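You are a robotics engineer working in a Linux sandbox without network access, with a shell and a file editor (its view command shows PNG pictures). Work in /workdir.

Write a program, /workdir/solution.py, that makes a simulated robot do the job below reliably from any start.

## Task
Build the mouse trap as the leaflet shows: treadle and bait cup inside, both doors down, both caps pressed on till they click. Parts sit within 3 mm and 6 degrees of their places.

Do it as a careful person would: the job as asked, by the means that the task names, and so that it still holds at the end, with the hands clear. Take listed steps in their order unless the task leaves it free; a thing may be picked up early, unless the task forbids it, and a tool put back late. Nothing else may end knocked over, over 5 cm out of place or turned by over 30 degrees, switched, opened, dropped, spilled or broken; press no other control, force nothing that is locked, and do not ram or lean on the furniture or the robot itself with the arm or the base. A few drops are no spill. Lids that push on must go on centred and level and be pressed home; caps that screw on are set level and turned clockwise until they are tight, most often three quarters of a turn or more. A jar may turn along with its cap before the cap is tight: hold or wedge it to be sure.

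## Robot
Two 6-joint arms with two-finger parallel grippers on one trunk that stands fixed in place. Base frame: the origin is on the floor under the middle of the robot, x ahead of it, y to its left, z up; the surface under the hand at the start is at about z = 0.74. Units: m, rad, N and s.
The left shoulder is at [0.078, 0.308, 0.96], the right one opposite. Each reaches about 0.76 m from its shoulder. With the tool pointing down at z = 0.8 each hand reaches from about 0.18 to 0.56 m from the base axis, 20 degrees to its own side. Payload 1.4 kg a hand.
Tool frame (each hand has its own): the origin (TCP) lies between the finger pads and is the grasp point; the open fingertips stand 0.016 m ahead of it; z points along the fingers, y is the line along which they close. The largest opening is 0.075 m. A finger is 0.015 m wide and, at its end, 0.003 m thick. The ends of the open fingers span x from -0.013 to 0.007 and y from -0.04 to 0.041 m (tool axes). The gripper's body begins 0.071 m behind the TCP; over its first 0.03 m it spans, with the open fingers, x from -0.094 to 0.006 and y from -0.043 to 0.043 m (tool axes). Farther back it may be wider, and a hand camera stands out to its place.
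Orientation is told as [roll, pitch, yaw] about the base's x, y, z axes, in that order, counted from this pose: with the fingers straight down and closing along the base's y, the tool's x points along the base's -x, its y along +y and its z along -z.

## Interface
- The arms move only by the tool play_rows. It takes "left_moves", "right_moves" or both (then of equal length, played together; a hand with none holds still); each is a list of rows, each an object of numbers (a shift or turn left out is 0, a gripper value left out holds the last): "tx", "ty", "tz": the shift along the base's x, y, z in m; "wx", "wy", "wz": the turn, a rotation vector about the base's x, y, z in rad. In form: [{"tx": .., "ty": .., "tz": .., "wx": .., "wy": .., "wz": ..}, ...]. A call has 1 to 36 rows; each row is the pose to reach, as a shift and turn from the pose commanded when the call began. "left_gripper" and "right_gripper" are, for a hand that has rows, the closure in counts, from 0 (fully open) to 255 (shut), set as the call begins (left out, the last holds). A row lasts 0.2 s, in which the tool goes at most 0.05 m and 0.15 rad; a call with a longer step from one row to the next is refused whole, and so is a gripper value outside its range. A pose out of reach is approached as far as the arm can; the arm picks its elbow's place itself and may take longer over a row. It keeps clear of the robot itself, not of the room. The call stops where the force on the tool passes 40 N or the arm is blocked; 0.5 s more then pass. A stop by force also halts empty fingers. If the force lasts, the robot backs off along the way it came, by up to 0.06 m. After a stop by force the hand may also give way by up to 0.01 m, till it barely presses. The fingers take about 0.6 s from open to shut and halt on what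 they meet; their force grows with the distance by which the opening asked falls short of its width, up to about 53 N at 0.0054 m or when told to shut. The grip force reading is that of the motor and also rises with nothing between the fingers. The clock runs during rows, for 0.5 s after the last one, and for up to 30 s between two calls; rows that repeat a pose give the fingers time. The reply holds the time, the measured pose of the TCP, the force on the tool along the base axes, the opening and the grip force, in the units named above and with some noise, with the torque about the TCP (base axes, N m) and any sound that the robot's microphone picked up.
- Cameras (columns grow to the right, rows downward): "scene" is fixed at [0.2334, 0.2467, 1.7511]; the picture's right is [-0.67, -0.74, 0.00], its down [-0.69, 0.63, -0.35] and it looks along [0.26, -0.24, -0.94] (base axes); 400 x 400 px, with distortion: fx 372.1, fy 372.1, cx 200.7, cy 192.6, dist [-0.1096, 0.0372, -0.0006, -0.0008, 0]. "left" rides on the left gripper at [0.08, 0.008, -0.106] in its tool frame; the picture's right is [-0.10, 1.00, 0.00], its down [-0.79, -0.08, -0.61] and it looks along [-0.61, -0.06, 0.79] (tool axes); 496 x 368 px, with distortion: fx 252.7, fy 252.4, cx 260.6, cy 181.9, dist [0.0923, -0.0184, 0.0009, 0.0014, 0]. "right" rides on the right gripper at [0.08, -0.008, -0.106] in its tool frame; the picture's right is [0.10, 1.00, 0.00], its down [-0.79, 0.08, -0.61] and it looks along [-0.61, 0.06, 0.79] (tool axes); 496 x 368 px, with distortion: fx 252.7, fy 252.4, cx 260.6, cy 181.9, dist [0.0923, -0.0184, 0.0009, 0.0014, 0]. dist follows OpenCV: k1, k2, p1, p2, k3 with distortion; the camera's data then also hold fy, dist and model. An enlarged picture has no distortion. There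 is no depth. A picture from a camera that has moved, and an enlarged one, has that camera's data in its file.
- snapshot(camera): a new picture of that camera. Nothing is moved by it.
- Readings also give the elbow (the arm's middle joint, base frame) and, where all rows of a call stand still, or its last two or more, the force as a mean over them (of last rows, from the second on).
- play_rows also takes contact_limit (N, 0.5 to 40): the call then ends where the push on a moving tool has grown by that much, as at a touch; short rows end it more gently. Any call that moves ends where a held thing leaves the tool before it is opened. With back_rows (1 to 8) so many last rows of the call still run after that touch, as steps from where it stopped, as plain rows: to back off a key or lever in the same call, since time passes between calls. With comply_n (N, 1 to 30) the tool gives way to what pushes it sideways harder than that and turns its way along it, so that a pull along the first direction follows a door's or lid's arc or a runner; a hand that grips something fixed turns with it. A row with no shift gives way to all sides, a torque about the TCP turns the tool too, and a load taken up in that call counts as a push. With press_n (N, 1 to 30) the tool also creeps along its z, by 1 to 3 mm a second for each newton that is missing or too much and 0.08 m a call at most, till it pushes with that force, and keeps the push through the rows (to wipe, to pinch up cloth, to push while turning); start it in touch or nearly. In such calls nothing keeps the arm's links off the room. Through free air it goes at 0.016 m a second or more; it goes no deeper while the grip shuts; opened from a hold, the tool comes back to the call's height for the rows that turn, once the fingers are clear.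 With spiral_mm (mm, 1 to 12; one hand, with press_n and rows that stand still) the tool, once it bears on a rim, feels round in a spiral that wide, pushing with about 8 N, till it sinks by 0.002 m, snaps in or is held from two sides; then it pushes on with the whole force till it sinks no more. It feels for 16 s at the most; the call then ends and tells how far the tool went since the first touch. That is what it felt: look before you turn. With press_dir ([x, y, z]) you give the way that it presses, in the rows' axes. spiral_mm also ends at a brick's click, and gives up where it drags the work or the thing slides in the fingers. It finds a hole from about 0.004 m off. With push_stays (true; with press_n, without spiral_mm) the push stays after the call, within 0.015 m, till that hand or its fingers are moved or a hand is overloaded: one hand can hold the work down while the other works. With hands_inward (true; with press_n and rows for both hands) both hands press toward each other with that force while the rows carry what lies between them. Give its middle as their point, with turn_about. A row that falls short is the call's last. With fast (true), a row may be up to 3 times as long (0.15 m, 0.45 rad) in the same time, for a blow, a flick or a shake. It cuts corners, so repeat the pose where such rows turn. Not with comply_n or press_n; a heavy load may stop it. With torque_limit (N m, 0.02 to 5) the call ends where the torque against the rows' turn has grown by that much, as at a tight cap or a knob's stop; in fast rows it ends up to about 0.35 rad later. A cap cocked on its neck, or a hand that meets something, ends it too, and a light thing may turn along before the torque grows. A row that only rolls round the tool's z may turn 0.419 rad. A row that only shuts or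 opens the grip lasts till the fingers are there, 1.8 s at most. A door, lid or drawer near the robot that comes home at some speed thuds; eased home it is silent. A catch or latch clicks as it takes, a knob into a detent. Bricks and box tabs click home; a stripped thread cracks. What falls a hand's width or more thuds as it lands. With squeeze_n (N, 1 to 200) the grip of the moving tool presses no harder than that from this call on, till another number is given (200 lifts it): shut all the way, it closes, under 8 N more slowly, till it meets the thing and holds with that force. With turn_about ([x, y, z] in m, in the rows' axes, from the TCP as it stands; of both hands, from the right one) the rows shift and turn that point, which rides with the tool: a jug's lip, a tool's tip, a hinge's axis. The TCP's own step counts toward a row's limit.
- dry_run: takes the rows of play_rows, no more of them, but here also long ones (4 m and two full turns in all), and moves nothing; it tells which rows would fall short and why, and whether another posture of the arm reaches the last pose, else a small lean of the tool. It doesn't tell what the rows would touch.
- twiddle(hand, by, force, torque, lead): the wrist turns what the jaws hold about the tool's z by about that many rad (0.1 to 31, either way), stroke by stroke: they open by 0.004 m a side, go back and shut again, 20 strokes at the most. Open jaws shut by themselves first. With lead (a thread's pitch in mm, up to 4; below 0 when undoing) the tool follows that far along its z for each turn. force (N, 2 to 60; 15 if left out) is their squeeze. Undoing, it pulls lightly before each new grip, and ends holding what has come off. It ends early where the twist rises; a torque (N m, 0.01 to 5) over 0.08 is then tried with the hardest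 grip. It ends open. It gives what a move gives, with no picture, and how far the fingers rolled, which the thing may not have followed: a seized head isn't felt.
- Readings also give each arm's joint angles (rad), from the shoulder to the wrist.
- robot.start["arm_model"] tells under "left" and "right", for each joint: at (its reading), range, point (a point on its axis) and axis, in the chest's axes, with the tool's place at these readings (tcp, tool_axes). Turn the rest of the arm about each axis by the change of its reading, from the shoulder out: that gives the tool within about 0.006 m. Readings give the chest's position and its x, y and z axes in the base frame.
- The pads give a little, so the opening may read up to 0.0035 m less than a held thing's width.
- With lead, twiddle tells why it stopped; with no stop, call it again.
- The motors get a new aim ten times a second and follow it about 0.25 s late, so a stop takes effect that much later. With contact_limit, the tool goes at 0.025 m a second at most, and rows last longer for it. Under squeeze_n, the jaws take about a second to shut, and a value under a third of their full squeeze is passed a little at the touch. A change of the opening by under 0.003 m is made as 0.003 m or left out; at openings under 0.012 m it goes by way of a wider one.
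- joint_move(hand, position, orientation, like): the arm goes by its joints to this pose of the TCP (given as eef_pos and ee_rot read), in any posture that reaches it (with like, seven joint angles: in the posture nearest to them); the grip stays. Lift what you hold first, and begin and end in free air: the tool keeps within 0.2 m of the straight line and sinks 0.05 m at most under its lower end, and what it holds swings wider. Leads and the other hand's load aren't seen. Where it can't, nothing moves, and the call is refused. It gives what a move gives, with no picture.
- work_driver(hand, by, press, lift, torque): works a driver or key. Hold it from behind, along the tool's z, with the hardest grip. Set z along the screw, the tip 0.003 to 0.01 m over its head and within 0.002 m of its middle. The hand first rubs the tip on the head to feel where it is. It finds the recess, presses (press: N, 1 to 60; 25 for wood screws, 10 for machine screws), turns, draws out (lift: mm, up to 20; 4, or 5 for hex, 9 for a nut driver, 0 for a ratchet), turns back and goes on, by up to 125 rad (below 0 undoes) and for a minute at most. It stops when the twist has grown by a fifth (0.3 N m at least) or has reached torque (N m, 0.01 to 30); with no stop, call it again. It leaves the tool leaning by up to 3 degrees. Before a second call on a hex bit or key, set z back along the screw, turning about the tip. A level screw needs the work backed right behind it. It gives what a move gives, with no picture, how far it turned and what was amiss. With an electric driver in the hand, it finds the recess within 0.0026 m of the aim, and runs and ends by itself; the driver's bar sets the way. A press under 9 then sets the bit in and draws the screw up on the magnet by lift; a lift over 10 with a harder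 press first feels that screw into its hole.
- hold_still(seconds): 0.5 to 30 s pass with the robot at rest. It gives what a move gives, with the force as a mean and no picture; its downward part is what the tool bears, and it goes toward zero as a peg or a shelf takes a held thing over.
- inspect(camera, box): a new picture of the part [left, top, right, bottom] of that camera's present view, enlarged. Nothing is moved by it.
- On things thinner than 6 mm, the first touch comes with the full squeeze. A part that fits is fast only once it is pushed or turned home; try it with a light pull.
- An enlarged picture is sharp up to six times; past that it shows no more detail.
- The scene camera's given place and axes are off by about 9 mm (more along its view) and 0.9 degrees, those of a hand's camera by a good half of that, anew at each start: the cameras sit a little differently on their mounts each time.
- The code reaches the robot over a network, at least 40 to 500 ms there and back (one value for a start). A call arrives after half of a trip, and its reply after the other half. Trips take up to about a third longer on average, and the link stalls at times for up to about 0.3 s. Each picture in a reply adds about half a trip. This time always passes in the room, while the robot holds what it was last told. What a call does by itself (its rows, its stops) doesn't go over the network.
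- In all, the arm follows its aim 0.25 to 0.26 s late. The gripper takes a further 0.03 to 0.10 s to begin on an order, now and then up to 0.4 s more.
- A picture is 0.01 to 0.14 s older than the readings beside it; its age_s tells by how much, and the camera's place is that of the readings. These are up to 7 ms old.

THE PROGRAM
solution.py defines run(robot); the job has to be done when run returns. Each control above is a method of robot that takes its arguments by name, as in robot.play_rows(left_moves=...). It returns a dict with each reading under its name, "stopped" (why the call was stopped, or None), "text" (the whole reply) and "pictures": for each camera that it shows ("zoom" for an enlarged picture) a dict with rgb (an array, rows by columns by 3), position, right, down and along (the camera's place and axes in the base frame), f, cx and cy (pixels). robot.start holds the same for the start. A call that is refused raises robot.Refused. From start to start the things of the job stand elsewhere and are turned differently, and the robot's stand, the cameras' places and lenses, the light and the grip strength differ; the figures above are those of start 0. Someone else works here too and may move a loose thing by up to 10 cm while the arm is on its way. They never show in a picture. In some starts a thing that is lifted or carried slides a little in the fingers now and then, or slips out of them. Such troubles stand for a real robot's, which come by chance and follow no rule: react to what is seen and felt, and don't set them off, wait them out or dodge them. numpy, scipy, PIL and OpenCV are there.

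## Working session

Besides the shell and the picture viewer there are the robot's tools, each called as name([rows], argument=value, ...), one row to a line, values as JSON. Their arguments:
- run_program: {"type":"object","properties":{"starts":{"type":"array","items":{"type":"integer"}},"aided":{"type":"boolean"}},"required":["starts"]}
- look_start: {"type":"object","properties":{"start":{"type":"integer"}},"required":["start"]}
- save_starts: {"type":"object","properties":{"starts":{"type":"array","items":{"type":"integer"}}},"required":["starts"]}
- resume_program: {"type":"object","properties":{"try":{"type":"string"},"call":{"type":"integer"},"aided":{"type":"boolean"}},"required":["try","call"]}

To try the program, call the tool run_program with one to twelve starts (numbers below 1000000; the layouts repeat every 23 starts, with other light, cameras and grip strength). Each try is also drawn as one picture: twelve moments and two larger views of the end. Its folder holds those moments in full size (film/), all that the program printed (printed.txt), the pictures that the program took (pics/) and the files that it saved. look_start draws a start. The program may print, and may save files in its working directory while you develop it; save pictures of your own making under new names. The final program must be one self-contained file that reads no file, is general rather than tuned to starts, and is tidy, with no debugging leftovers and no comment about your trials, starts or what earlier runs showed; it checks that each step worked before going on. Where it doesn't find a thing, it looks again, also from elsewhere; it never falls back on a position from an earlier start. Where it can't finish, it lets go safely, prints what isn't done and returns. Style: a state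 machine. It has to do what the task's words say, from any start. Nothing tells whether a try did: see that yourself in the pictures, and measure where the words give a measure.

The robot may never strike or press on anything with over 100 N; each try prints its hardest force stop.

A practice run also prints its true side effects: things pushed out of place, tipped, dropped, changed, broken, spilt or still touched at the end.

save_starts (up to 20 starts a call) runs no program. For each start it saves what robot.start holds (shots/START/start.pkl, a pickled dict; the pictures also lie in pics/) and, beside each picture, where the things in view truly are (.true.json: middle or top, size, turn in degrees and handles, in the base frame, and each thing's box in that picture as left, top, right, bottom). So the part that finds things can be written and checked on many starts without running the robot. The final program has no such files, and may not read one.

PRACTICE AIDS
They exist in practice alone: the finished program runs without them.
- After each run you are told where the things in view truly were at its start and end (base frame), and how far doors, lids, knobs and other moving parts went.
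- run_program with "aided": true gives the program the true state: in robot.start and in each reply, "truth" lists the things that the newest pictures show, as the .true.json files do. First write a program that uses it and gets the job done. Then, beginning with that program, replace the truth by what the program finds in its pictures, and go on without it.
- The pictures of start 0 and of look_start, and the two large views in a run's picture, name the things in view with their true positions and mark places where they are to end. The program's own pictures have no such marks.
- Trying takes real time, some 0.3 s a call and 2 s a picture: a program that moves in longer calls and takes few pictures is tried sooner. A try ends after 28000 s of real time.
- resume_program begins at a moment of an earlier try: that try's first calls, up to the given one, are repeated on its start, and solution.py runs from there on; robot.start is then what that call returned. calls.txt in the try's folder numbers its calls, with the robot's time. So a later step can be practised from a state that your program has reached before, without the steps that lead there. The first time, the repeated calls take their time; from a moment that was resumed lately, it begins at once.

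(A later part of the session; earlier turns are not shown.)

```bash
cd /workdir; cat src/j_job.py
```

```text
# ---------------------------------------------------------------- the state machine

MOST_TROUBLES, MOST_PLANS, MOST_SEARCHES = 14, 60, 3
# Where a part is tried, in mm away from the camera and aside, each time that it has caught on something.
PROBES = [(0, 0), (0, 0), (1.2, 0), (-1.2, 0), (0, 0), (0, 1), (0, -1), (2.4, 0), (-2.4, 0), (0, 0)]
PRESSES, FIRM = (3, 7, 11, 15, 21, 28), 11
HEADINGS = {"left": (0, 0.5, 1.0), "right": (0, 0.5)}


def square(middle, dx, dy):
    """The corners of a patch of the table."""
    return np.array([(middle[0] + x, middle[1] + y, TABLE_Z) for x in (-dx, dx) for y in (-dy, dy)])


def offset(shape, A, B):
    """How far the lower corners of a shape lie apart at two poses: sideways at most, and in height on average."""
    foot = shape.hull[shape.hull[:, 2] < shape.low[2] + 3 * MM]
    if np.ptp(foot, axis=0).max() < 0.03:
        foot = foot.mean(0, keepdims=True)
    d = apply(A, foot) - apply(B, foot)
    return np.linalg.norm(d[:, :2], axis=1).max(), d[:, 2].mean()


class Job:
    """Each state is a method that returns the next state. A state that cannot go on raises Trouble.

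    pick and place are the holds of the present move, and busy is the one of them that is being worked on.
    """

    def __init__(self, robot):
        self.robot, self.world = robot, World()
        self.calibration = Calibration(View(robot.start["pictures"]["scene"]).T)
        self.hands = [Hand(robot, name, self.calibration) for name in SIDE]
        self.eyes = Eyes(robot, self.world, self.hands, self.calibration)
        self.planner = Planner(self.world, self.hands)
        self.pick = self.place = self.busy = self.goal = None
        self.troubles = self.jams = self.plans = self.reroutes = self.searches = 0
        self.calibrated, self.pressed = False, set()

    def run(self):
        state = self.locate
        while state:
            try:
                state = state()
            except (Trouble, self.robot.Refused) as trouble:
                print(f"{state.__name__}: {trouble}")
                self.troubles += 1
                state = self.recover if self.troubles <= MOST_TROUBLES else self.give_up

    # ------------------------------------------------------------ moves that several states share

    def other(self, hand):
        return self.hands[hand is self.hands[0]]

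    def travel(self, hand, goal):
        way = self.world.route(hand, goal, self.other(hand))
        if way is None:
            raise Trouble("there is no clear way")
        hand.travel(way, 0.025 if hand.load else 0.04)

    def back_off(self, hand):
        """Takes the hand, with what it holds, up above all that stands on the table."""
        height = SAFE_Z + 0.02 - min(lowest(shape, hand.tool() @ at) for shape, at in hand.bodies())
        if height > 0.005:
            hand.relax()
            ways = (way_up(hand, hand.tool(), share * height, height, 0) for share in (0.9, 0.6, 0.3, 0.1))
            drawn_in = hand.joints() + 0.4 * (resting(0) - hand.joints()) * [0, 1, 1, 1, 0, 0]
            hand.travel(next(filter(None, ways), [drawn_in]), 0.008)

    def park(self, hand, posture=None):
        if posture is None:
            posture = self.world.parking(hand.name)
        if np.abs(hand.joints() - posture).max() < 0.12:
            return
        if self.world.board:
            self.travel(hand, posture)
        else:
            hand.travel([posture], 0.04)

    def scene_views(self):
        """Views of the scene camera, the arms standing each time where they hide least of what is not yet seen."""
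        eye = self.calibration.scene()[:3, 3]
        x, y = np.mgrid[0.2:0.72:0.03, -0.5:0.55:0.03].reshape(2, -1)
        rays = unit(np.c_[x, y, np.full(len(x), TABLE_Z)] - eye)
        for _ in range(3):
            unseen = np.zeros(len(rays), bool)
            for hand in sorted(self.hands, key=lambda hand: -np.abs(hand.joints() - REST)[1:].sum()):
                centres = balls(hand.name, np.array([resting(heading) for heading in HEADINGS[hand.name]]))
                hidden = (np.linalg.norm(np.cross(centres[:, :, None] - eye, rays), axis=-1) < RADII[:, None] + 0.03).any(1)
                best = np.argmin(hidden.sum(1))
                self.park(hand, resting(HEADINGS[hand.name][best]))
                unseen |= hidden[best]
            yield self.eyes.scene_view()
            rays = rays[unseen]

    def lookouts(self, hand, points, count):
        """Takes the hand to postures from which its camera sees these points, and yields it at each."""
        self.park(self.other(hand))
        for q in self.planner.viewpoints(hand, points, count, self.other(hand)):
            self.travel(hand, q)
            yield hand

    def nearest_first(self, point):
        return sorted(self.hands, key=lambda hand: np.linalg.norm(arm_base(hand.name) - point))

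    def board_lookouts(self, count):
        board = self.world.board
        for hand in self.nearest_first(board.T[:3, 3]):
            yield from self.lookouts(hand, apply(board.T, board.shape.corners[0]), count)

    def hand_views(self):
        """Views of the hands' cameras over all of the table."""
        for hand in self.hands:
            for x, y in (0.35, 0.12), (0.6, 0.12), (0.55, 0.4), (0.28, 0.45):
                for _ in self.lookouts(hand, square((x, y * SIDE[hand.name]), 0.1, 0.15), 1):
                    yield self.eyes.hand_view(hand)

    def hunting_grounds(self, lost):
        """Where a lost part may be: where it was last, and where the scene camera shows its colour."""
        world, kind = self.world, lost.kind
        grounds = [] if lost.T is None else [apply(lost.T, lost.shape.middle)]
        yield from grounds
        for view, camera in self.scene_views():
            sight = Sight(view, camera, world.table, world.of(LEAFLET, BOARD, *PARTS))
            for place, _ in sight.spots(kind, sight.evidence(kind, kind.look.gloss / 2))[:2]:
                if all(np.linalg.norm((place - other)[:2]) > 0.06 for other in grounds):
                    grounds.append(place)
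                    yield place

    def unconfirmed(self, seats):
        """Those of the filled seats whose parts the hands' cameras do not show in them."""
        lookouts = self.board_lookouts(2)
        while seats and (hand := next(lookouts, None)):
            seats = [seat for seat in seats if not self.eyes.sees_seated(hand, seat, self.world.built[seat])]
        return seats

    def astray(self):
        """Whether the load has slid in the fingers, or its seat has moved, too far for the planned way."""
        place = self.place
        slid, turned = gap(PAD, place.hand.hold @ place.grip.G @ PAD)
        moved, swung = gap(self.world.board.T @ place.local, place.T) if place.seat else (0, 0)
        return slid > 5 * MM or turned > 6 * DEG or moved > 12 * MM or swung > 8 * DEG

    def sight_goal(self, free=True):
        """Measures the held thing and the board, and from them where the thing has to go."""
        hand = self.place.hand
        seen = self.eyes.measure_board(hand, [hand.picture(), self.eyes.measure_held(hand)], learn=free)
        if seen is None:
            raise Trouble("the board is not seen")
        if free and hand.load.quality < 0.3:
            raise Trouble(f"the {hand.load.kind.name} is not seen in the fingers")
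        hand.reckon(seen @ self.place.local @ inv(self.goal), free)
        self.goal = seen @ self.place.local

    def off_goal(self):
        hand = self.place.hand
        return offset(hand.load.shape, hand.tool() @ hand.hold, self.goal)

    # ------------------------------------------------------------ getting to know the table

    def locate(self):
        self.world.forget(self.world.board or Thing(BOARD, None))
        self.world.board = None
        for view, camera in self.scene_views():
            self.eyes.find_leaflet(view, camera)
            if (self.world.board or self.eyes.find_board(view, camera)) and self.world.of(LEAFLET):
                return self.calibrate
        raise Trouble("the board or the leaflet is not found")

    def calibrate(self):
        board = self.world.board
        for hand in self.hands:
            self.park(self.other(hand))
            for k, width in enumerate((OPEN, 0.05, 0.025)):
                hand.grip(width)
                self.eyes.measure_fingers(hand, 3 if k else 50)
            good = 0
            for _ in self.lookouts(hand, apply(board.T, board.shape.corners[0]), 9):
                view = hand.picture(apply(board.T, board.shape.hull), 20 if good > 1 else 60)
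                good += self.eyes.measure_board(hand, [view], 0.1) is not None
                if good == 5:
                    break
            if good < 3:
                raise Trouble("the hand's camera does not find the board")
            self.eyes.settle_flip(hand)
        self.calibrated = True
        self.world.table.start_anew()
        view, camera = next(self.scene_views())
        self.eyes.find_leaflet(view, camera)
        self.eyes.take_stock(view, camera)
        return self.survey

    def survey(self):
        """Looks for the missing parts, standing on the table. Those that are not found may have fallen."""
        for views in self.scene_views(), self.hand_views():
            while self.world.missing() and (lookout := next(views, None)):
                self.eyes.take_stock(*lookout)
        if self.world.missing():
            self.world.ghosts, self.world.lost = [], [Thing(kind, None) for kind in self.world.missing()]
        return self.plan

    def hunt(self):
        """Looks for a part that may have fallen."""
        world = self.world
        lost = world.lost.pop(0)
        kind, seats = lost.kind, [seat for seat in world.open_seats() if seat.kind is lost.kind]
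        for ground in self.hunting_grounds(lost):
            for hand in self.nearest_first(ground):
                sights = [self.eyes.close_sight(hand, kind) for _ in self.lookouts(hand, square(ground, 0.07, 0.07), 3)]
                sights = [sight for sight in sights if sight.wood is not None]
                likely = [world.board.T @ seat.T @ R for seat in seats for R in kind.turns[:2]]
                T = Hunt(kind, sights, world.of(LEAFLET, BOARD, *PARTS)).search(ground, likely) if len(sights) > 1 else None
                if T is not None:
                    local = inv(world.board.T) @ T
                    seat = next((seat for seat in seats if seat.takes(local)), None)
                    if seat and (kind is not CAP or seat in self.pressed):
                        world.build_in(seat, local)
                    else:
                        world.add(kind, kind.at_rest(T))
                    return self.plan
        self.searches += 1
        if self.searches == MOST_SEARCHES:
            print(f"The {kind.name} is nowhere to be seen.")
            return self.give_up
        return self.plan

    def find_board(self):
        """After a trouble: makes sure where the board and the loose parts are."""
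        loads = [hand.load for hand in self.hands if hand.load]
        if self.world.board in loads:
            return self.reroute
        for view, camera in self.scene_views():
            if self.eyes.find_board(view, camera):
                break
        self.eyes.audit(view, camera, [thing for thing in self.world.of(*PARTS) if thing not in loads])
        self.calibration.loosen_board(3 * MM)
        if loads:
            return self.reroute
        if not any(self.eyes.measure_board(hand, [hand.picture()], 0.05) is not None for hand in self.board_lookouts(2)):
            raise Trouble("the board is not seen")
        return self.verify

    def verify(self):
        """Looks over the parts that are built in, as long as the tunnel does not shut them in."""
        if not any(seat.kind is TUNNEL for seat in self.world.built):
            for seat in self.unconfirmed(list(self.world.built)):
                self.world.reopen(seat)
        return self.plan

    # ------------------------------------------------------------ moving one thing

    def plan(self):
        if not self.world.open_seats():
            return self.review
        if self.world.lost:
            return self.hunt
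        if self.world.missing():
            return self.survey
        self.plans += 1
        move = self.plans < MOST_PLANS and self.planner.next_move()
        if not move:
            print(f"There is no way to fetch the {self.world.open_seats()[0].kind.name}.")
            return self.give_up
        self.pick, self.place = move
        return self.approach

    def approach(self):
        pick, hand, thing = self.pick, self.pick.hand, self.pick.thing
        self.busy, self.reroutes = pick, 0
        self.world.move(thing, pick.T)
        self.park(self.other(hand))
        hand.grip(pick.opening)
        self.travel(hand, pick.way[-1])
        if thing is self.world.board:
            if self.eyes.measure_board(hand, [hand.picture()], 0.1) is None:
                return self.find_board
        elif not self.eyes.find_again(hand, thing):
            self.world.miss(thing)
            return self.plan
        distance, angle = gap(thing.T, pick.T)
        if distance > 8 * MM or angle > 10 * DEG or self.world.missing():
            return self.plan
        return self.grasp

    def grasp(self):
        pick, hand, thing = self.pick, self.pick.hand, self.pick.thing
        above, goal, via = shift(z=pick.rise), thing.T @ pick.grip.G, pick.upper[::-1]
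        for _ in range(4):
            hand.settle(above @ goal, via)
            seen, via = self.eyes.measure_loose(hand, thing), []
            if seen is None or gap(thing.T, pick.T)[0] > 12 * MM or gap(thing.T, pick.T)[1] > 15 * DEG:
                return self.withdraw
            hand.reckon(seen @ pick.grip.G @ inv(goal))
            goal = seen @ pick.grip.G
            if gap(hand.tool(), above @ goal)[0] < 2 * MM:
                break
        if hand.descend(goal) > 3 * MM:
            raise Trouble(f"the fingers do not get down to the {thing.kind.name}")
        hand.grip(0, thing.kind.squeeze)
        if not max(pick.grip.width - 4.5 * MM, pick.grip.width / 3) < hand.width < pick.grip.width + 4 * MM:
            hand.grip(pick.opening)
            raise Trouble(f"the fingers do not hold the {thing.kind.name} as they should")
        slip = log6(inv(hand.tool() @ PAD) @ goal @ PAD) * [1, 0, 1, 0, 1, 0]
        hand.take(thing, PAD @ exp6(slip) @ inv(PAD) @ inv(pick.grip.after.G))
        self.busy, self.jams = self.place, 0
        if thing.kind is CAP and self.place.seat and gap(thing.T, self.place.T)[0] < 7 * MM:
            self.goal = thing.kind.like(self.place.T, thing.T)
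            self.place.local = inv(self.world.board.T) @ self.goal
            return self.press
        return self.lift

    def withdraw(self):
        self.planner.failed.append(self.pick)
        self.pick.hand.travel(self.pick.upper, 0.02)
        return self.plan

    def lift(self):
        pick, hand = self.pick, self.pick.hand
        hand.rise(pick.rise, pick.upper)
        self.eyes.measure_held(hand)
        return self.carry

    def reroute(self):
        """Plans anew for the thing in the fingers. If that has happened often, the thing is put down."""
        pick, seat = self.pick, self.place.seat
        self.back_off(pick.hand)
        self.eyes.measure_held(pick.hand)
        self.reroutes += 1
        place = self.reroutes < 6 and self.planner.reroute(pick, seat if self.reroutes < 3 else None)
        if not place:
            print(f"There is no place for the {pick.thing.kind.name}.")
            return self.give_up
        self.busy = self.place = place
        self.jams = 0
        return self.carry

    def carry(self):
        place, hand = self.place, self.place.hand
        if not self.astray():
            self.travel(hand, place.way[-1])
            if place.seat and self.eyes.measure_board(hand, [hand.picture()], 0.1) is None:
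                raise Trouble("the board is not seen")
            self.eyes.measure_held(hand)
        if self.astray():
            return self.reroute
        if not place.seat:
            return self.set_down
        self.goal = self.world.board.T @ place.local
        hand.settle(shift(z=place.rise - 0.005) @ self.goal @ inv(hand.hold), place.upper[::-1])
        self.sight_goal()
        return self.line_up

    def set_down(self):
        place, hand = self.place, self.place.hand
        hand.settle(shift(z=place.rise) @ place.T @ inv(hand.hold), place.upper[::-1])
        hand.reckon(np.eye(4))
        self.eyes.measure_held(hand)
        if self.astray():
            return self.reroute
        hand.descend(shift(z=-12 * MM) @ place.T @ inv(hand.hold))
        return self.release

    def line_up(self):
        place, hand = self.place, self.place.hand
        for _ in range(5):
            if self.astray():
                return self.reroute
            hand.settle(shift(z=place.seat.gate) @ self.goal @ inv(hand.hold))
            self.sight_goal()
            if hand.looks >= 3 and self.off_goal()[0] < 1.5 * MM:
                break
        return self.insert

    def insert(self):
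        place, hand = self.place, self.place.hand
        away = unit((self.goal - hand.camera())[:3, 3] * [1, 1, 0])
        farther, aside = np.array(PROBES[self.jams]) * MM
        down = (2 if place.seat.kind is CAP else -3) * MM
        hand.descend(shift(*(farther * away + aside * np.cross(Z, away) + down * Z)) @ self.goal @ inv(hand.hold))
        self.sight_goal(free=False)
        height = self.off_goal()[1]
        if place.seat.kind is CAP and height < 7 * MM:
            return self.press
        if height < 2.5 * MM:
            return self.release
        return self.unjam

    def unjam(self):
        place, hand = self.place, self.place.hand
        self.jams += 1
        if self.jams == len(PROBES):
            raise Trouble(f"the {place.seat.kind.name} does not go into its place")
        hand.relax()
        hand.rise((self.goal @ inv(hand.hold) - hand.aimed())[2, 3] + place.seat.gate + 3 * MM)
        hand.trust(hand.hold, 0.6, 0.5)
        self.calibration.loosen_board(MM)
        return self.line_up

    def press(self):
        """Pushes a cap on, harder and harder, till it clicks."""
        hand = self.place.hand
        for force in PRESSES:
            if not hand.press(self.goal @ inv(hand.hold), force) or "snap" in hand.heard and force >= FIRM:
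                break
        hand.relax()
        if "snap" not in hand.heard:
            self.sight_goal(free=False)
            if self.off_goal()[1] > 1.2 * MM:
                return self.unjam
        self.pressed.add(self.place.seat)
        return self.release

    def release(self):
        place, hand, thing, world = self.place, self.place.hand, self.place.thing, self.world
        hand.relax()
        thing.T, hand.load, self.busy = hand.tool() @ hand.hold, None, None
        standing = thing.kind.stands(place.T) and thing.T[2, 2] > 0.95
        if standing:
            thing.T = thing.kind.levelled(thing.T)
        if thing is world.board:
            self.planner.board_moves += 1
            self.calibration.set_board(BOARD.levelled(thing.T), 4 * MM)
        elif not standing or thing.kind is DOOR:
            world.lose(thing)
        hand.grip(place.opening)
        if place.clear is not None:
            hand.glide(hand.aimed() @ place.clear)
        if place.seat:
            hand.rise(0.03)
            return self.check
        hand.rise(place.rise, place.upper)
        if thing is world.board:
            if self.eyes.measure_board(hand, [hand.picture()], 0.03) is None:
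                return self.find_board
            return self.verify
        if thing in world.things and not self.eyes.find_again(hand, thing):
            world.lose(thing)
        return self.plan

    def check(self):
        place, hand, world = self.place, self.place.hand, self.world
        self.calibration.loosen_board(0.3 * MM)
        seated = self.eyes.sees_seated(hand, place.seat, place.local)
        if seated:
            world.lost.remove(place.thing)
            world.build_in(place.seat, place.local)
        hand.rise(place.rise - 0.03, place.upper)
        if not seated:
            raise Trouble(f"the {place.seat.kind.name} is not seen in its place")
        return self.verify if [seat.kind for seat in world.open_seats()[:1]] == [TUNNEL] else self.plan

    # ------------------------------------------------------------ troubles and ending

    def recover(self):
        for hand in self.hands:
            if hand.dropped():
                thing, hand.load, self.busy = hand.load, None, None
                thing.T = hand.tool() @ hand.hold
                if thing is self.world.board:
                    thing.T = BOARD.levelled(thing.T)
                    self.calibration.set_board(thing.T, 0.02)
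                else:
                    self.world.lose(thing)
            self.back_off(hand)
        if self.busy:
            self.planner.failed.append(self.busy)
            self.busy = None
        return self.find_board if self.calibrated else self.locate

    def review(self):
        amiss = self.unconfirmed([seat for seat in self.world.built if seat.kind not in (TREADLE, CUP)])
        for hand in self.hands:
            with suppress(Trouble, self.robot.Refused):
                self.park(hand)
        print("Not seen in place at the last look: " + ", ".join(seat.kind.name for seat in amiss) if amiss
              else "The trap is built.")

    def give_up(self):
        """Puts down what is held, takes the hands away and tells what is left to do."""
        for hand in self.hands:
            if hand.load and not hand.dropped():
                with suppress(Trouble, self.robot.Refused):
                    self.back_off(hand)
                    place = self.planner.reroute(self.pick, None) or self.pick
                    self.travel(hand, place.way[-1])
                    hand.settle(shift(z=place.rise) @ place.T @ place.grip.G, place.upper[::-1])
                with suppress(Trouble, self.robot.Refused):
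                    hand.descend(shift(z=-0.012) @ laid(hand.load.shape, hand.tool() @ hand.hold) @ inv(hand.hold))
            with suppress(Trouble, self.robot.Refused):
                opening, hand.load = hand.width + 0.015 * bool(hand.load), None
                hand.relax()
                hand.grip(opening)
                self.back_off(hand)
        print("Not built in:", ", ".join(seat.kind.name for seat in self.world.open_seats()) or "nothing")


def run(robot):
    Job(robot).run()
```

```bash
cd /workdir; cat src/f_find.py src/i_eyes.py
```

```text
# ---------------------------------------------------------------- finding things

GOOD_FIT = 0.45
FINE, COARSE = (5, 3.5, 2.5, 1.5, 1), (12, 10, 8, 6, 4, 2.5, 1.5, 1)
WOOD_SPREAD, WHITE = np.float32([0.06, 0.065, 0.28]), np.float32([-0.24, 0.27, 0.75])


def commonest_brown(colours):
    colours = colours[::len(colours) // 4000 + 1]
    trials = colours[::len(colours) // 80 + 1]
    alike = np.linalg.norm((trials[:, None] - colours) / WOOD_SPREAD, axis=2) < 1.2
    best = np.argmax(alike.sum(1) * np.clip(trials[:, 0] / 0.15, 0.05, 1))
    return np.median(colours[np.linalg.norm((colours - trials[best]) / WOOD_SPREAD, axis=1) < 2], axis=0)


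class Table:
    """The rectangle round all of the table top that was seen. Its own x points away from the robot."""

    def __init__(self):
        self.start_anew()

    def start_anew(self):
        self.cells = np.zeros((0, 2), np.float32)

    def take_in(self, view, camera):
        x, y = np.mgrid[0:1.2:0.005, -1:1:0.005]
        points = apply(inv(camera), np.dstack([x, y, np.full(x.shape, TABLE_Z)]))
        uv = view.pixels(points)
        colours, seen = sample(view.tints(1.0), uv), view.shows(uv) & (points[..., 2] > 0)
        wood = commonest_brown(colours[seen & (x > 0.25) & (np.hypot(x, y) < 0.8)])
        top = np.uint8(seen & (np.linalg.norm((colours - wood) / WOOD_SPREAD, axis=2) < 2.8))
        top = cv2.morphologyEx(top, cv2.MORPH_OPEN, np.ones((7, 7)))
        _, labels, stats, _ = cv2.connectedComponentsWithStats(cv2.dilate(top, np.ones((9, 9))))
        self.include(np.dstack([x, y])[(labels == 1 + np.argmax(stats[1:, 4])) & (top > 0)])

    def include(self, cells):
        self.cells = cv2.convexHull(np.float32(np.vstack([self.cells, cells])))[:, 0]
        yaws = np.arange(-90, 90) * DEG
        spans = np.ptp(self.cells @ [np.cos(yaws), np.sin(yaws)], axis=0)
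        self.T = turn(2, yaws[np.argmin(spans * np.roll(spans, 90) + 0.01 * spans)])
        self.low, self.high = (self.cells @ self.T[:2, :2]).min(0), (self.cells @ self.T[:2, :2]).max(0)

    def inside(self, points):
        """How far points lie within the front edge, and within the other three, where walls stand."""
        u, v = np.moveaxis(points[..., :2] @ self.T[:2, :2], -1, 0)
        return u - self.low[0], np.minimum(self.high[0] - u, np.minimum(v - self.low[1], self.high[1] - v))


def on_table(T, mm, degrees, slack=1.5):
    """Prior for a thing at world pose T that may be elsewhere on the table, but hardly above it or tilted."""
    upright = carried(pose(T[:3, :3]))
    return upright.T @ belief((mm, mm, slack), (0.4 * slack, 0.4 * slack, degrees)) @ upright


def loose(kind, T, mm, degrees):
    """Prior for a loose part that was last seen at world pose T."""
    spin = 0.5 if kind.round else degrees
    return on_table(T, mm, spin) if kind.stands(T) else belief(0.6 * mm, (degrees, degrees, spin))


class Sight:
    """A view of the table from a camera whose pose is known, to be searched for things.

    The known things are left out of the search. The bases are searched, but not taken for the table.
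    """

    def __init__(self, view, camera, table, known=(), bases=()):
        self.view, self.camera, self.back, self.table = view, camera, inv(camera), table
        self.covered, self.screens, self.maps = view.blind.copy(), [], {}
        for thing in known:
            self.cover(thing.shape, thing.T)
        uv = np.dstack(np.meshgrid(*(np.arange(0, n, 4) for n in view.size)))
        ground = self.ground(uv, TABLE_Z)
        taken = sum((silhouette(view, base.shape.corners, self.back @ base.T) for base in bases), self.covered)
        top = (np.minimum(*table.inside(ground)) > 0) & (taken[::4, ::4] == 0)
        self.wood = commonest_brown(view.tints(1.0)[::4, ::4][top]) if top.sum() > 50 else None
        self.scale = view.f / np.median(apply(self.back, ground[top])[:, 2]) if top.any() else view.f
        over = [np.minimum(*table.inside(self.ground(uv, TABLE_Z + z))) > -0.02 for z in (0, 0.09)]
        self.over = cv2.resize(np.uint8(over[0] | over[1]), view.size.tolist(), interpolation=cv2.INTER_NEAREST)

    def ground(self, uv, z):
        """Where the rays of these pixels come down to height z."""
        rays = self.view.rays(uv) @ self.camera[:3, :3].T
        return self.camera[:3, 3] + rays * (z - self.camera[2, 3]) / np.minimum(rays[..., 2:], -1e-3)

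    def cover(self, shape, T):
        self.covered |= cv2.dilate(silhouette(self.view, shape.corners, self.back @ T), np.ones((3, 3)))
        self.screens.append((shape, self.back @ T, 0.5 * MM))

    def evidence(self, kind, gloss):
        """For each pixel: near 1 for the kind's colour, near -1 for the table's, 0 where something covers it."""
        if (kind, gloss) not in self.maps:
            colours = self.view.tints(round(2.5 * MM * self.scale) + 1 if kind is TUNNEL else 1.0) - self.wood
            off, shine = ((colour - kind.look.colour) / kind.look.spread for colour in (colours, WHITE))
            if gloss:
                off -= np.clip(cv2.transform(off, shine[None]) / (shine @ shine), 0, gloss)[..., None] * shine
            own, wood = (np.exp(-0.5 * cv2.transform(d * d, np.ones((1, 3)))) for d in (off, colours / WOOD_SPREAD))
            self.maps[kind, gloss] = (own - wood - 0.004) / (own + wood + 0.012) * (kind is LEAFLET or self.over)
        return self.maps[kind, gloss] * (1 - self.covered)

    def shade(self, kind, T, evidence, reach):
        """Slides the kind's coloured patch over the evidence; returns its best score and the pose there."""
        C = apply(self.back @ T, np.vstack(kind.patch))
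        uv = self.view.pixels(C)
        if C[:, 2].min() < 0.03 or np.ptp(uv, axis=0).max() > 2 * self.view.size[0]:
            return 0.0, T
        step = int(np.ptp(uv, axis=0).max() / 60) + 1
        low, size = uv.min(0).astype(int) - 3 * step, (np.ptp(uv, axis=0).astype(int) // step + 7) * step
        reach = (int(reach) // step + 1) * step
        mask, around = (cv2.resize(np.float32(image), None, fx=1 / step, fy=1 / step, interpolation=cv2.INTER_AREA)
                        for image in (silhouette(self.view, kind.patch, self.back @ T, low, size),
                                      window(evidence, low - reach, low + size + reach)))
        rim = cv2.dilate(mask, np.ones((7, 7))) - cv2.dilate(mask, np.ones((3, 3)))
        score = (cv2.matchTemplate(around, mask / (mask.sum() + 1), cv2.TM_CCORR)
                 - cv2.matchTemplate(np.maximum(around, 0), 0.7 * rim / (rim.sum() + 1), cv2.TM_CCORR))
        _, best, _, at = cv2.minMaxLoc(score)
        return best, self.moved(T, apply(self.camera, C.mean(0)), step * np.array(at) - reach)

    def moved(self, T, point, offset):
        """Pose T slid over the table so that a point of it moves by offset in the picture."""
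        return shift(*(self.ground(self.view.pixels(apply(self.back, point)) + offset, point[2]) - point)) @ T

    def spots(self, kind, evidence):
        """Patches of the kind's colour over the table, likeliest first: where they lie and their size in pixels."""
        corners, found = np.vstack(kind.patch), []
        _, _, stats, centres = cv2.connectedComponentsWithStats(cv2.dilate(np.uint8(evidence > 0.4), np.ones((3, 3))))
        for (x, y, w, h, area), centre in zip(stats[1:], centres[1:]):
            if area < 25:
                continue
            place = self.ground(centre, kind.rest + corners[:, 2].mean())
            full = np.sort(np.ptp(corners, axis=0))[1:].prod() * (self.view.f / apply(self.back, place)[2]) ** 2
            if min(self.table.inside(place)) > -0.04 and area > 0.08 * full:
                mass = np.maximum(evidence[y:y + h, x:x + w], 0).sum()
                found.append((min(mass / full, 1) / max(area / full / 3, 1), place, max(w, h)))
        return [spot[1:] for spot in sorted(found, key=lambda spot: -spot[0])[:6]]

    def judge(self, kind, T, evidence):
        """Lays the kind's edges on the picture near pose T; returns how well edges and colour agree, and the pose."""
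        view, shape = self.view, kind.shape
        offset, _ = slide(view, shape, self.back @ T, (3 * MM + 0.04 * shape.size) * self.scale + 2, self.screens, 1.5)
        T = self.moved(T, apply(T, shape.points.mean(0)), offset)
        match = fit([view], shape, self.back @ T, on_table(T, 5, 1 if kind.round else 6), self.screens, (4, 2.5, 1.5))
        T = self.camera @ match.T
        colour = self.shade(kind, T, evidence, 0)[0]
        return (match.quality * min(1, match.count / 12) + 0.5 * colour) * (colour > 0.1), T

    def guesses(self, kind, place, extent, evidence):
        """The poses in which the kind's patch covers a spot best."""
        yaws = [0] if kind.round else np.arange(0, 360 / kind.folds, 10) * DEG
        if kind is LEAFLET:
            yaws = yaw_of(self.table.T) + np.arange(-130, -40, 10) * DEG
        reach, middle = max(extent / 2, 0.3 * kind.shape.size * self.scale), np.vstack(kind.patch).mean(0)
        tried = [self.shade(kind, flat(*place[:2], kind.rest, yaw) @ shift(*-middle[:2]), evidence, reach)
                 for yaw in yaws]
        scores = np.array([score for score, _ in tried])
        peaks = (scores >= np.maximum(np.roll(scores, 1), np.roll(scores, -1))) & (scores > max(0.08, scores.max() / 2))
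        return [self.shade(kind, tried[k][1], evidence, reach / 3)[1] for k in np.argsort(-scores) if peaks[k]][:4]

    def bare(self, thing):
        """Whether the bare table shows where this thing should be."""
        kind = thing.kind
        if self.wood is None or not kind.stands(thing.T):
            return False
        evidence, T = self.evidence(kind, kind.look.gloss), thing.T
        return self.shade(kind, T, evidence, 0)[0] < -0.5 and self.shade(kind, T, evidence, 8 * MM * self.scale)[0] < 0

    def search(self, kind):
        """The pose of the likeliest thing of this kind that is not yet covered, or None."""
        best = 0.76, None
        for gloss in sorted({0, kind.look.gloss}) if self.wood is not None else ():
            evidence = self.evidence(kind, gloss)
            for place, extent in self.spots(kind, evidence):
                judged = [self.judge(kind, T, evidence) for T in self.guesses(kind, place, extent, evidence)]
                best = max([best] + judged, key=lambda one: one[0])
                if best[0] > 1.0:
                    return best[1]
        return best[1]


def attitudes(kind):
    """Turns in which a fallen thing may lie: on each of the largest faces round it, or leaning in any way."""
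    if kind.round:
        ups = turn(1, np.arange(0, 181, 15) * DEG)[:, :3, 2]
    else:
        hull = ConvexHull(kind.shape.hull)
        a, b, c = np.moveaxis(hull.points[hull.simplices], 1, 0)
        height, angle = np.linspace(-0.98, 0.98, 56), np.arange(56) * 2.4
        ups = []
        for up in [Z, *-hull.equations[np.argsort(-np.linalg.norm(np.cross(b - a, c - a), axis=1))[:20], :3],
                   *np.c_[np.cos(angle), np.sin(angle), np.tan(np.arcsin(height))] * np.sqrt(1 - height ** 2)[:, None]]:
            if all((kind.turns[:, :3, :3] @ up @ other).max() < 0.985 for other in ups):
                ups.append(up)
    step = np.clip(0.02 / kind.shape.size, 12 * DEG, 20 * DEG)
    return [turn(2, yaw) @ pose(Rotation.align_vectors([Z], [up])[0].as_matrix())
            for up in ups for yaw in np.arange(0, 2 * np.pi, step)]


class Hunt:
    """Searches several close sights at once for a part that may lie in any way, on the table or on the board."""

    def __init__(self, kind, sights, things):
        self.kind, self.sights, self.middle = kind, sights, np.vstack(kind.patch).mean(0)
        self.evidence = [(sight.evidence(kind, 0) + sight.evidence(kind, kind.look.gloss)) / 2 for sight in sights]
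        self.views = [sight.view.placed(sight.camera) for sight in sights]
        self.screens = [(thing.shape, thing.T, 0.5 * MM) for thing in things]
        self.scale = np.mean([sight.scale for sight in sights])

    def spots(self, near):
        """Points round near at which the kind's colour shows in all sights."""
        grid = np.mgrid[-0.16:0.16:0.004, -0.16:0.16:0.004, 0.004:0.11:0.004].T.reshape(-1, 80, 3) + [*near[:2], TABLE_Z]
        size, votes = np.linalg.norm(np.ptp(np.vstack(self.kind.patch), axis=0)), 0
        for sight, evidence in zip(self.sights, self.evidence):
            uv = sight.view.pixels(apply(sight.back, grid))
            colour = cv2.GaussianBlur(np.maximum(evidence, 0), (0, 0), 0.2 * size * self.scale)
            votes = votes + np.sqrt(sample(colour, uv)) * sight.view.shows(uv)
        while votes.max() > 0.25 * len(self.sights):
            spot = grid.reshape(-1, 3)[np.argmax(votes)]
            votes[np.linalg.norm(grid - spot, axis=2) < 0.6 * size + 0.015] = 0
            yield spot

    def shaded(self, T, reach):
        """How well the kind's patch can cover its colour within reach of pose T, and the pose at which it does."""
        spot, A, b, total = apply(T, self.middle), 0.02 * np.eye(3), np.zeros(3), 0
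        for sight, evidence in zip(self.sights, self.evidence):
            score, moved = sight.shade(self.kind, T, evidence, reach * self.scale)
            point = apply(moved, self.middle)
            ray = unit(point - sight.camera[:3, 3])
            across = max(score, 0) * (np.eye(3) - np.outer(ray, ray))
            A, b, total = A + across, b + across @ (point - spot), total + score
        T = shift(*np.linalg.solve(A, b)) @ T
        return total / len(self.sights), max(T, laid(self.kind.shape, T), key=lambda T: T[2, 3])

    def promise(self, T):
        return np.mean([slide(view, self.kind.shape, T, 4 * MM * self.scale, self.screens, 3.0)[1] for view in self.views])

    def judged(self, T):
        """The merit of the fit that begins at pose T, its quality and its pose."""
        kind, shape = self.kind, self.kind.shape
        prior = belief(8, (15, 15, 0.5 if kind.round else 15))
        for widths in (16, 11, 8), (6, 4, 3):
            T = fit(self.views, shape, T, prior, self.screens, widths).T
        matches = [fit([view], shape, T, belief(1.2, 1), self.screens, FINE[1:]) for view in self.views]
        count, agree = np.sum([(match.count, match.count * match.quality) for match in matches], axis=0)
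        colour = self.shaded(T, 0)[0]
        likely = colour > 0.1 and count > 30 and lowest(shape, T) > TABLE_Z - 4 * MM
        return likely * (agree - 0.35 * count) * (0.5 + colour), agree / max(count, 1), T

    def search(self, near, likely=()):
        """The pose of the part, or None. The likely poses are tried besides those that the colours suggest."""
        best = max([(0, 0, None)] + [self.judged(T) for T in likely], key=lambda one: one[0])
        for _, spot in zip(range(3), self.spots(near)):
            tried = [self.shaded(shift(*spot) @ R @ shift(*-self.middle), 0.25 * self.kind.shape.size)
                     for R in attitudes(self.kind)]
            tried = sorted(tried, key=lambda one: -one[0])[:len(tried) if self.kind is DOOR else 300]
            tried = sorted(tried, key=lambda one: -one[0] - 2 * self.promise(one[1]))[:40]
            best = max([best] + [self.judged(T) for _, T in tried], key=lambda one: one[0])
            if best[1] > GOOD_FIT + 0.15:
                break
        return best[2] if best[1] > GOOD_FIT + 0.05 else None


def blind_arm(view, camera, name, q):
    """Marks where an arm stands in another camera's view."""
    gripper = silhouette(view, gripper_shape(OPEN).corners, inv(camera) @ forward(name, q))
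    view.blind |= cv2.dilate(gripper, np.ones((15, 15)))
    for centre, radius in zip(apply(inv(camera), balls(name, q)), RADII[:ARM_BALLS]):
        if centre[2] > radius:
            size = radius * view.f * np.linalg.norm(centre) / centre[2] ** 2
            cv2.circle(view.blind, np.rint(view.pixels(centre)).astype(int).tolist(), int(size), 1, -1)


# ---------------------------------------------------------------- looking

def best_of(matches):
    return max(matches, key=lambda match: match.quality * min(1, match.count / 12))


def track(views, shape, T, prior, screens, reach, widths=FINE):
    """The better of the fits from the expected pose and from the likeliest place within reach of it."""
    view = views[0]
    offset, _ = slide(view, shape, T, min(reach * view.f / max(apply(T, shape.middle)[2], 0.1), 150), screens,
                      2.0 if widths is FINE else 3.0)
    starts = [T] + [swung(view, shape, T, offset)] * bool(np.linalg.norm(offset) > 2)
    return best_of([fit(views, shape, start, prior, screens, widths, T) for start in starts])


def track_part(view, kind, T, prior, screens, reach):
    """Tracks a loose part, and makes sure that the fit is not one that only looks alike."""
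    if kind is TUNNEL:
        return Weave(view, kind.shape, T, screens).fit(T, prior, screens)
    match = track([view], kind.shape, T, prior, screens, reach)
    if kind is TREADLE and (other := fit([view], kind.shape, match.T @ HALF_TURN, prior, screens)).quality > match.quality + 0.03:
        return other
    return match


class Eyes:
    """Keeps the world and the calibration in step with what the cameras show."""

    def __init__(self, robot, world, hands, calibration):
        self.robot, self.world, self.hands, self.calibration = robot, world, hands, calibration

    def sharp_view(self, camera):
        """All that a camera shows, enlarged, and the plain picture of it."""
        whole = self.robot.snapshot(camera=camera)["pictures"][camera]
        size = np.tile(whole["rgb"].shape[1::-1], 2)
        boxes = [(size * [x, y, x + 6, y + 6] // 16).tolist() for y in (0, 5, 10) for x in (0, 5, 10)]
        return stitched(whole, [self.robot.inspect(camera=camera, box=box)["pictures"]["zoom"] for box in boxes]), whole

    def scene_view(self):
        (view, whole), camera = self.sharp_view("scene"), self.calibration.scene()
        self.world.table.take_in(View(whole), camera)
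        view.blind |= silhouette(view, FRAME.shape.corners[:1], inv(camera))
        for hand in self.hands:
            blind_arm(view, camera, hand.name, hand.joints())
        return view, camera

    def hand_view(self, hand, sharp=False):
        view = self.sharp_view(hand.name)[0] if sharp else hand.picture()
        fingers = silhouette(view, gripper_shape(hand.width, False).corners, inv(hand.mount()))
        view.blind |= cv2.dilate(fingers, np.ones((11, 11)))
        return view, hand.camera()

    def screens(self, hand, *skip):
        """All that may hide something from the hand's camera."""
        back = inv(hand.camera())
        if hand.load:
            hand.load.T = hand.tool() @ hand.hold
        return [(gripper_shape(hand.width, False), inv(hand.mount()), MM)] + [
            (thing.shape, back @ thing.T, 0.5 * MM) for thing in self.world.things[1:] if thing not in skip]

    def find_leaflet(self, view, camera):
        world = self.world
        T = Sight(view, camera, world.table).search(LEAFLET)
        if T is not None:
            world.things = [thing for thing in world.things if thing.kind is not LEAFLET]
            world.add(LEAFLET, T)

    def find_board(self, view, camera):
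        """Finds the board, with all that is built on it, in a view of the scene camera; tells whether it is found."""
        world, calibration, board = self.world, self.calibration, self.world.board
        kind = Kind("board", board.shape if board else BOARD.shape, 1, BOARD.look, rest=BOARD_TOP)
        T = Sight(view, camera, world.table, world.of(LEAFLET)).search(kind)
        if T is None:
            return False
        if board:
            T = min((T, T @ HALF_TURN), key=lambda T: gap(T, board.T)[1])
        if not board or gap(T, board.T)[0] > 8 * MM or gap(T, board.T)[1] > 4 * DEG:
            calibration.set_board(BOARD.levelled(T), 0.05)
            expected = calibration.expect(lambda: inv(calibration.scene()) @ calibration.board())
            calibration.absorb(expected, fit([view], kind.shape, expected[0], np.linalg.inv(expected[2])))
            world.board = board or world.add(BOARD, T)
            world.board.T = calibration.board()
        return True

    def settle_flip(self, hand):
        """Makes sure from near by which end of the bare board is which."""
        board = self.world.board
        view, T = hand.picture(apply(board.T, board.shape.hull), 20), inv(hand.camera()) @ board.T
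        same, flipped = (fit([view], board.shape, T @ R, belief(2, 1), self.screens(hand, board)) for R in (np.eye(4), HALF_TURN))
        if flipped.quality > same.quality + 0.03:
            board.T = board.T @ HALF_TURN
            self.calibration.set_board(board.T, 3 * MM)

    def audit(self, view, camera, things):
        """Forgets those of the things in whose place the bare table shows."""
        sight = Sight(view, camera, self.world.table, self.world.of(LEAFLET, BOARD))
        for thing in things:
            if sight.bare(thing):
                self.world.forget(thing)

    def take_stock(self, view, camera):
        """Searches a view for the parts that are missing."""
        world = self.world
        sight = Sight(view, camera, world.table, world.of(LEAFLET, BOARD, *PARTS) + world.ghosts)
        for kind in PARTS:
            while kind in world.missing() and (T := sight.search(kind)) is not None:
                sight.cover(kind.shape, world.add(kind, kind.levelled(T)).T)
            for rack in world.of(RACK) if kind is DOOR else ():
                sight.cover(rack.shape, rack.T)

    def close_sight(self, hand, kind):
        """A sharp sight for finding a fallen part, which may lie on the board, next to its like."""
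        world = self.world
        self.measure_board(hand, [hand.picture()])
        twins = [Thing(kind, world.board.T @ T) for seat, T in world.built.items() if seat.kind is kind]
        return Sight(*self.hand_view(hand, True), world.table, world.of(LEAFLET, *PARTS) + twins, [world.board])

    def measure_fingers(self, hand, reach):
        """Learns from the fingers in the picture how the camera sits on the hand."""
        shape = finger_outline(hand.width)
        view = hand.picture(apply(hand.tool(), shape.points), 30)
        expected = T, _, S = self.calibration.expect(lambda: inv(hand.mount()))
        start = glided(view, shape, T, slide(view, shape, T, reach)[0], Z)
        match = fit([view], shape, start, np.linalg.inv(S), (), (8, 5, 3, 2, 1.2, 1) if reach > 5 else (3, 2, 1.2, 1), T)
        if match.quality > 0.3:
            self.calibration.absorb(expected, match)

    def expect_board(self, hand):
        return self.calibration.expect(lambda: inv(hand.camera()) @ self.calibration.board(), hand.name)

    def measure_board(self, hand, views, reach=0.01, learn=True):
        """The board's pose as the hand sees it, or None. Without learn the arm may be bent by a push."""
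        board, screens = self.world.board, self.screens(hand, self.world.board)
        expected = T, _, S = self.expect_board(hand)
        slack = carried(inv(T) @ inv(hand.mount()))
        slack = 0 if learn else slack @ np.linalg.inv(belief(3, 0.7)) @ slack.T
        match = track(views, board.shape, T, np.linalg.inv(S + slack), screens, reach, FINE if reach < 0.02 else COARSE)
        if match.quality < GOOD_FIT or match.count < 30:
            return None
        seen = hand.camera() @ match.T
        if learn:
            surprise = log6(inv(T) @ match.T)
            if surprise @ np.linalg.solve(S, surprise) > 40:
                self.calibration.loosen_board(np.linalg.norm(surprise[:3]) + MM)
                expected = self.expect_board(hand)
                match = fit(views, board.shape, match.T, np.linalg.inv(expected[2]), screens, mean=T)
            self.calibration.absorb(expected, match)
            board.T = self.calibration.board()
            seen = hand.camera() @ match.T
        return seen

    def measure_loose(self, hand, thing, reach=6 * MM):
        """The pose of a loose thing as the hand sees it from near by, or None."""
        kind, view = thing.kind, hand.picture(apply(thing.T, thing.shape.hull), 25)
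        if kind is BOARD:
            return self.measure_board(hand, [view])
        camera = hand.camera()
        match = track_part(view, kind, inv(camera) @ thing.T, loose(kind, thing.T, 4, 4), self.screens(hand, thing), reach)
        if match.quality < GOOD_FIT:
            return None
        self.world.move(thing, (kind.levelled if kind.stands(thing.T) else kind.at_rest)(camera @ match.T))
        return camera @ match.T

    def find_again(self, hand, thing):
        """Looks for a part in and round the place where it was last seen; tells whether it is found."""
        world, kind = self.world, thing.kind
        if not kind.stands(thing.T):
            return self.measure_loose(hand, thing, 12 * MM) is not None
        view, camera = self.hand_view(hand)
        screens, back = self.screens(hand, thing, thing.stand), inv(camera)
        known = [one for one in world.of(LEAFLET, BOARD, *PARTS) if one is not thing]
        places = [thing.T, Sight(view, camera, world.table, known).search(kind)]
        matches = [track_part(view, kind, back @ T, loose(kind, kind.levelled(T), 5, 5), screens, 8 * MM)
                   for T in places if T is not None]
        matches[0].quality += 0.05
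        match = best_of(matches)
        self.audit(view, camera, [one for one in self.near(thing.T) if one is not thing])
        if match.quality < GOOD_FIT:
            return False
        world.move(thing, kind.like(kind.levelled(camera @ match.T), thing.T))
        return self.measure_loose(hand, thing) is not None or gap(thing.T, places[0])[0] > 0.02

    def near(self, T):
        return [one for one in self.world.of(*PARTS) if np.linalg.norm(one.T[:2, 3] - T[:2, 3]) < 0.16]

    def measure_held(self, hand):
        """Measures how the thing sits in the fingers, and whether it has slid in them; returns the picture."""
        thing, mount = hand.load, hand.mount()
        view = hand.picture(apply(hand.tool() @ hand.hold, thing.shape.hull), 40)
        screens, (mean, prior) = self.screens(hand, thing), hand.held
        widths = FINE[2:] if thing.quality else FINE
        match = fit([view], thing.shape, inv(mount) @ hand.hold, prior, screens, widths, inv(mount) @ mean)
        if match.quality < max(GOOD_FIT + 0.1, (thing.quality or 0.72) - 0.06):
            wide = in_fingers(hand.hold, 6, 12)
            slips = [PAD @ exp6([x * MM, 0, z * MM, 0, angle * DEG, 0]) @ inv(PAD) @ hand.hold
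                     for x, z in ((0, 0), (0, 4), (0, 8), (4, 2), (-4, 2)) for angle in (0, -7, 7, -16, 16, -28, 28)]
            other = best_of([fit([view], thing.shape, inv(mount) @ T, wide, screens, (8, 5, 3, 1.5, 1)) for T in slips])
            if other.quality > max(GOOD_FIT, match.quality + 0.1):
                match = other
                hand.trust(mount @ match.T, 1.2, 1.5)
        if match.quality > 0.3:
            hand.hold = mount @ match.T
            if not thing.quality:
                hand.trust(hand.hold, 0.5, 0.4)
        thing.quality = match.quality
        return view

    def sees_seated(self, hand, seat, local):
        """Whether the hand's camera shows that a part sits in the seat, turned as in pose local."""
        board, kind, rest = self.world.board, seat.kind, self.world.assembly(seat)
        views = [hand.picture(apply(board.T @ local, kind.shape.hull), 40), hand.picture()]
        before, board.shape = board.shape, joined([(rest, np.eye(4)), (kind.shape, local)])
        seen, board.shape = self.measure_board(hand, views), before
        if seen is None:
            return False
        T, prior = inv(hand.camera()) @ seen, belief(1.5, (1, 1, 0.5 if kind.round else 2))
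        match = track(views[:1], kind.shape, T @ local, prior, self.screens(hand, board) + [(rest, T, 0)], 5 * MM)
        return match.quality > GOOD_FIT and seat.takes(inv(T) @ match.T)
```

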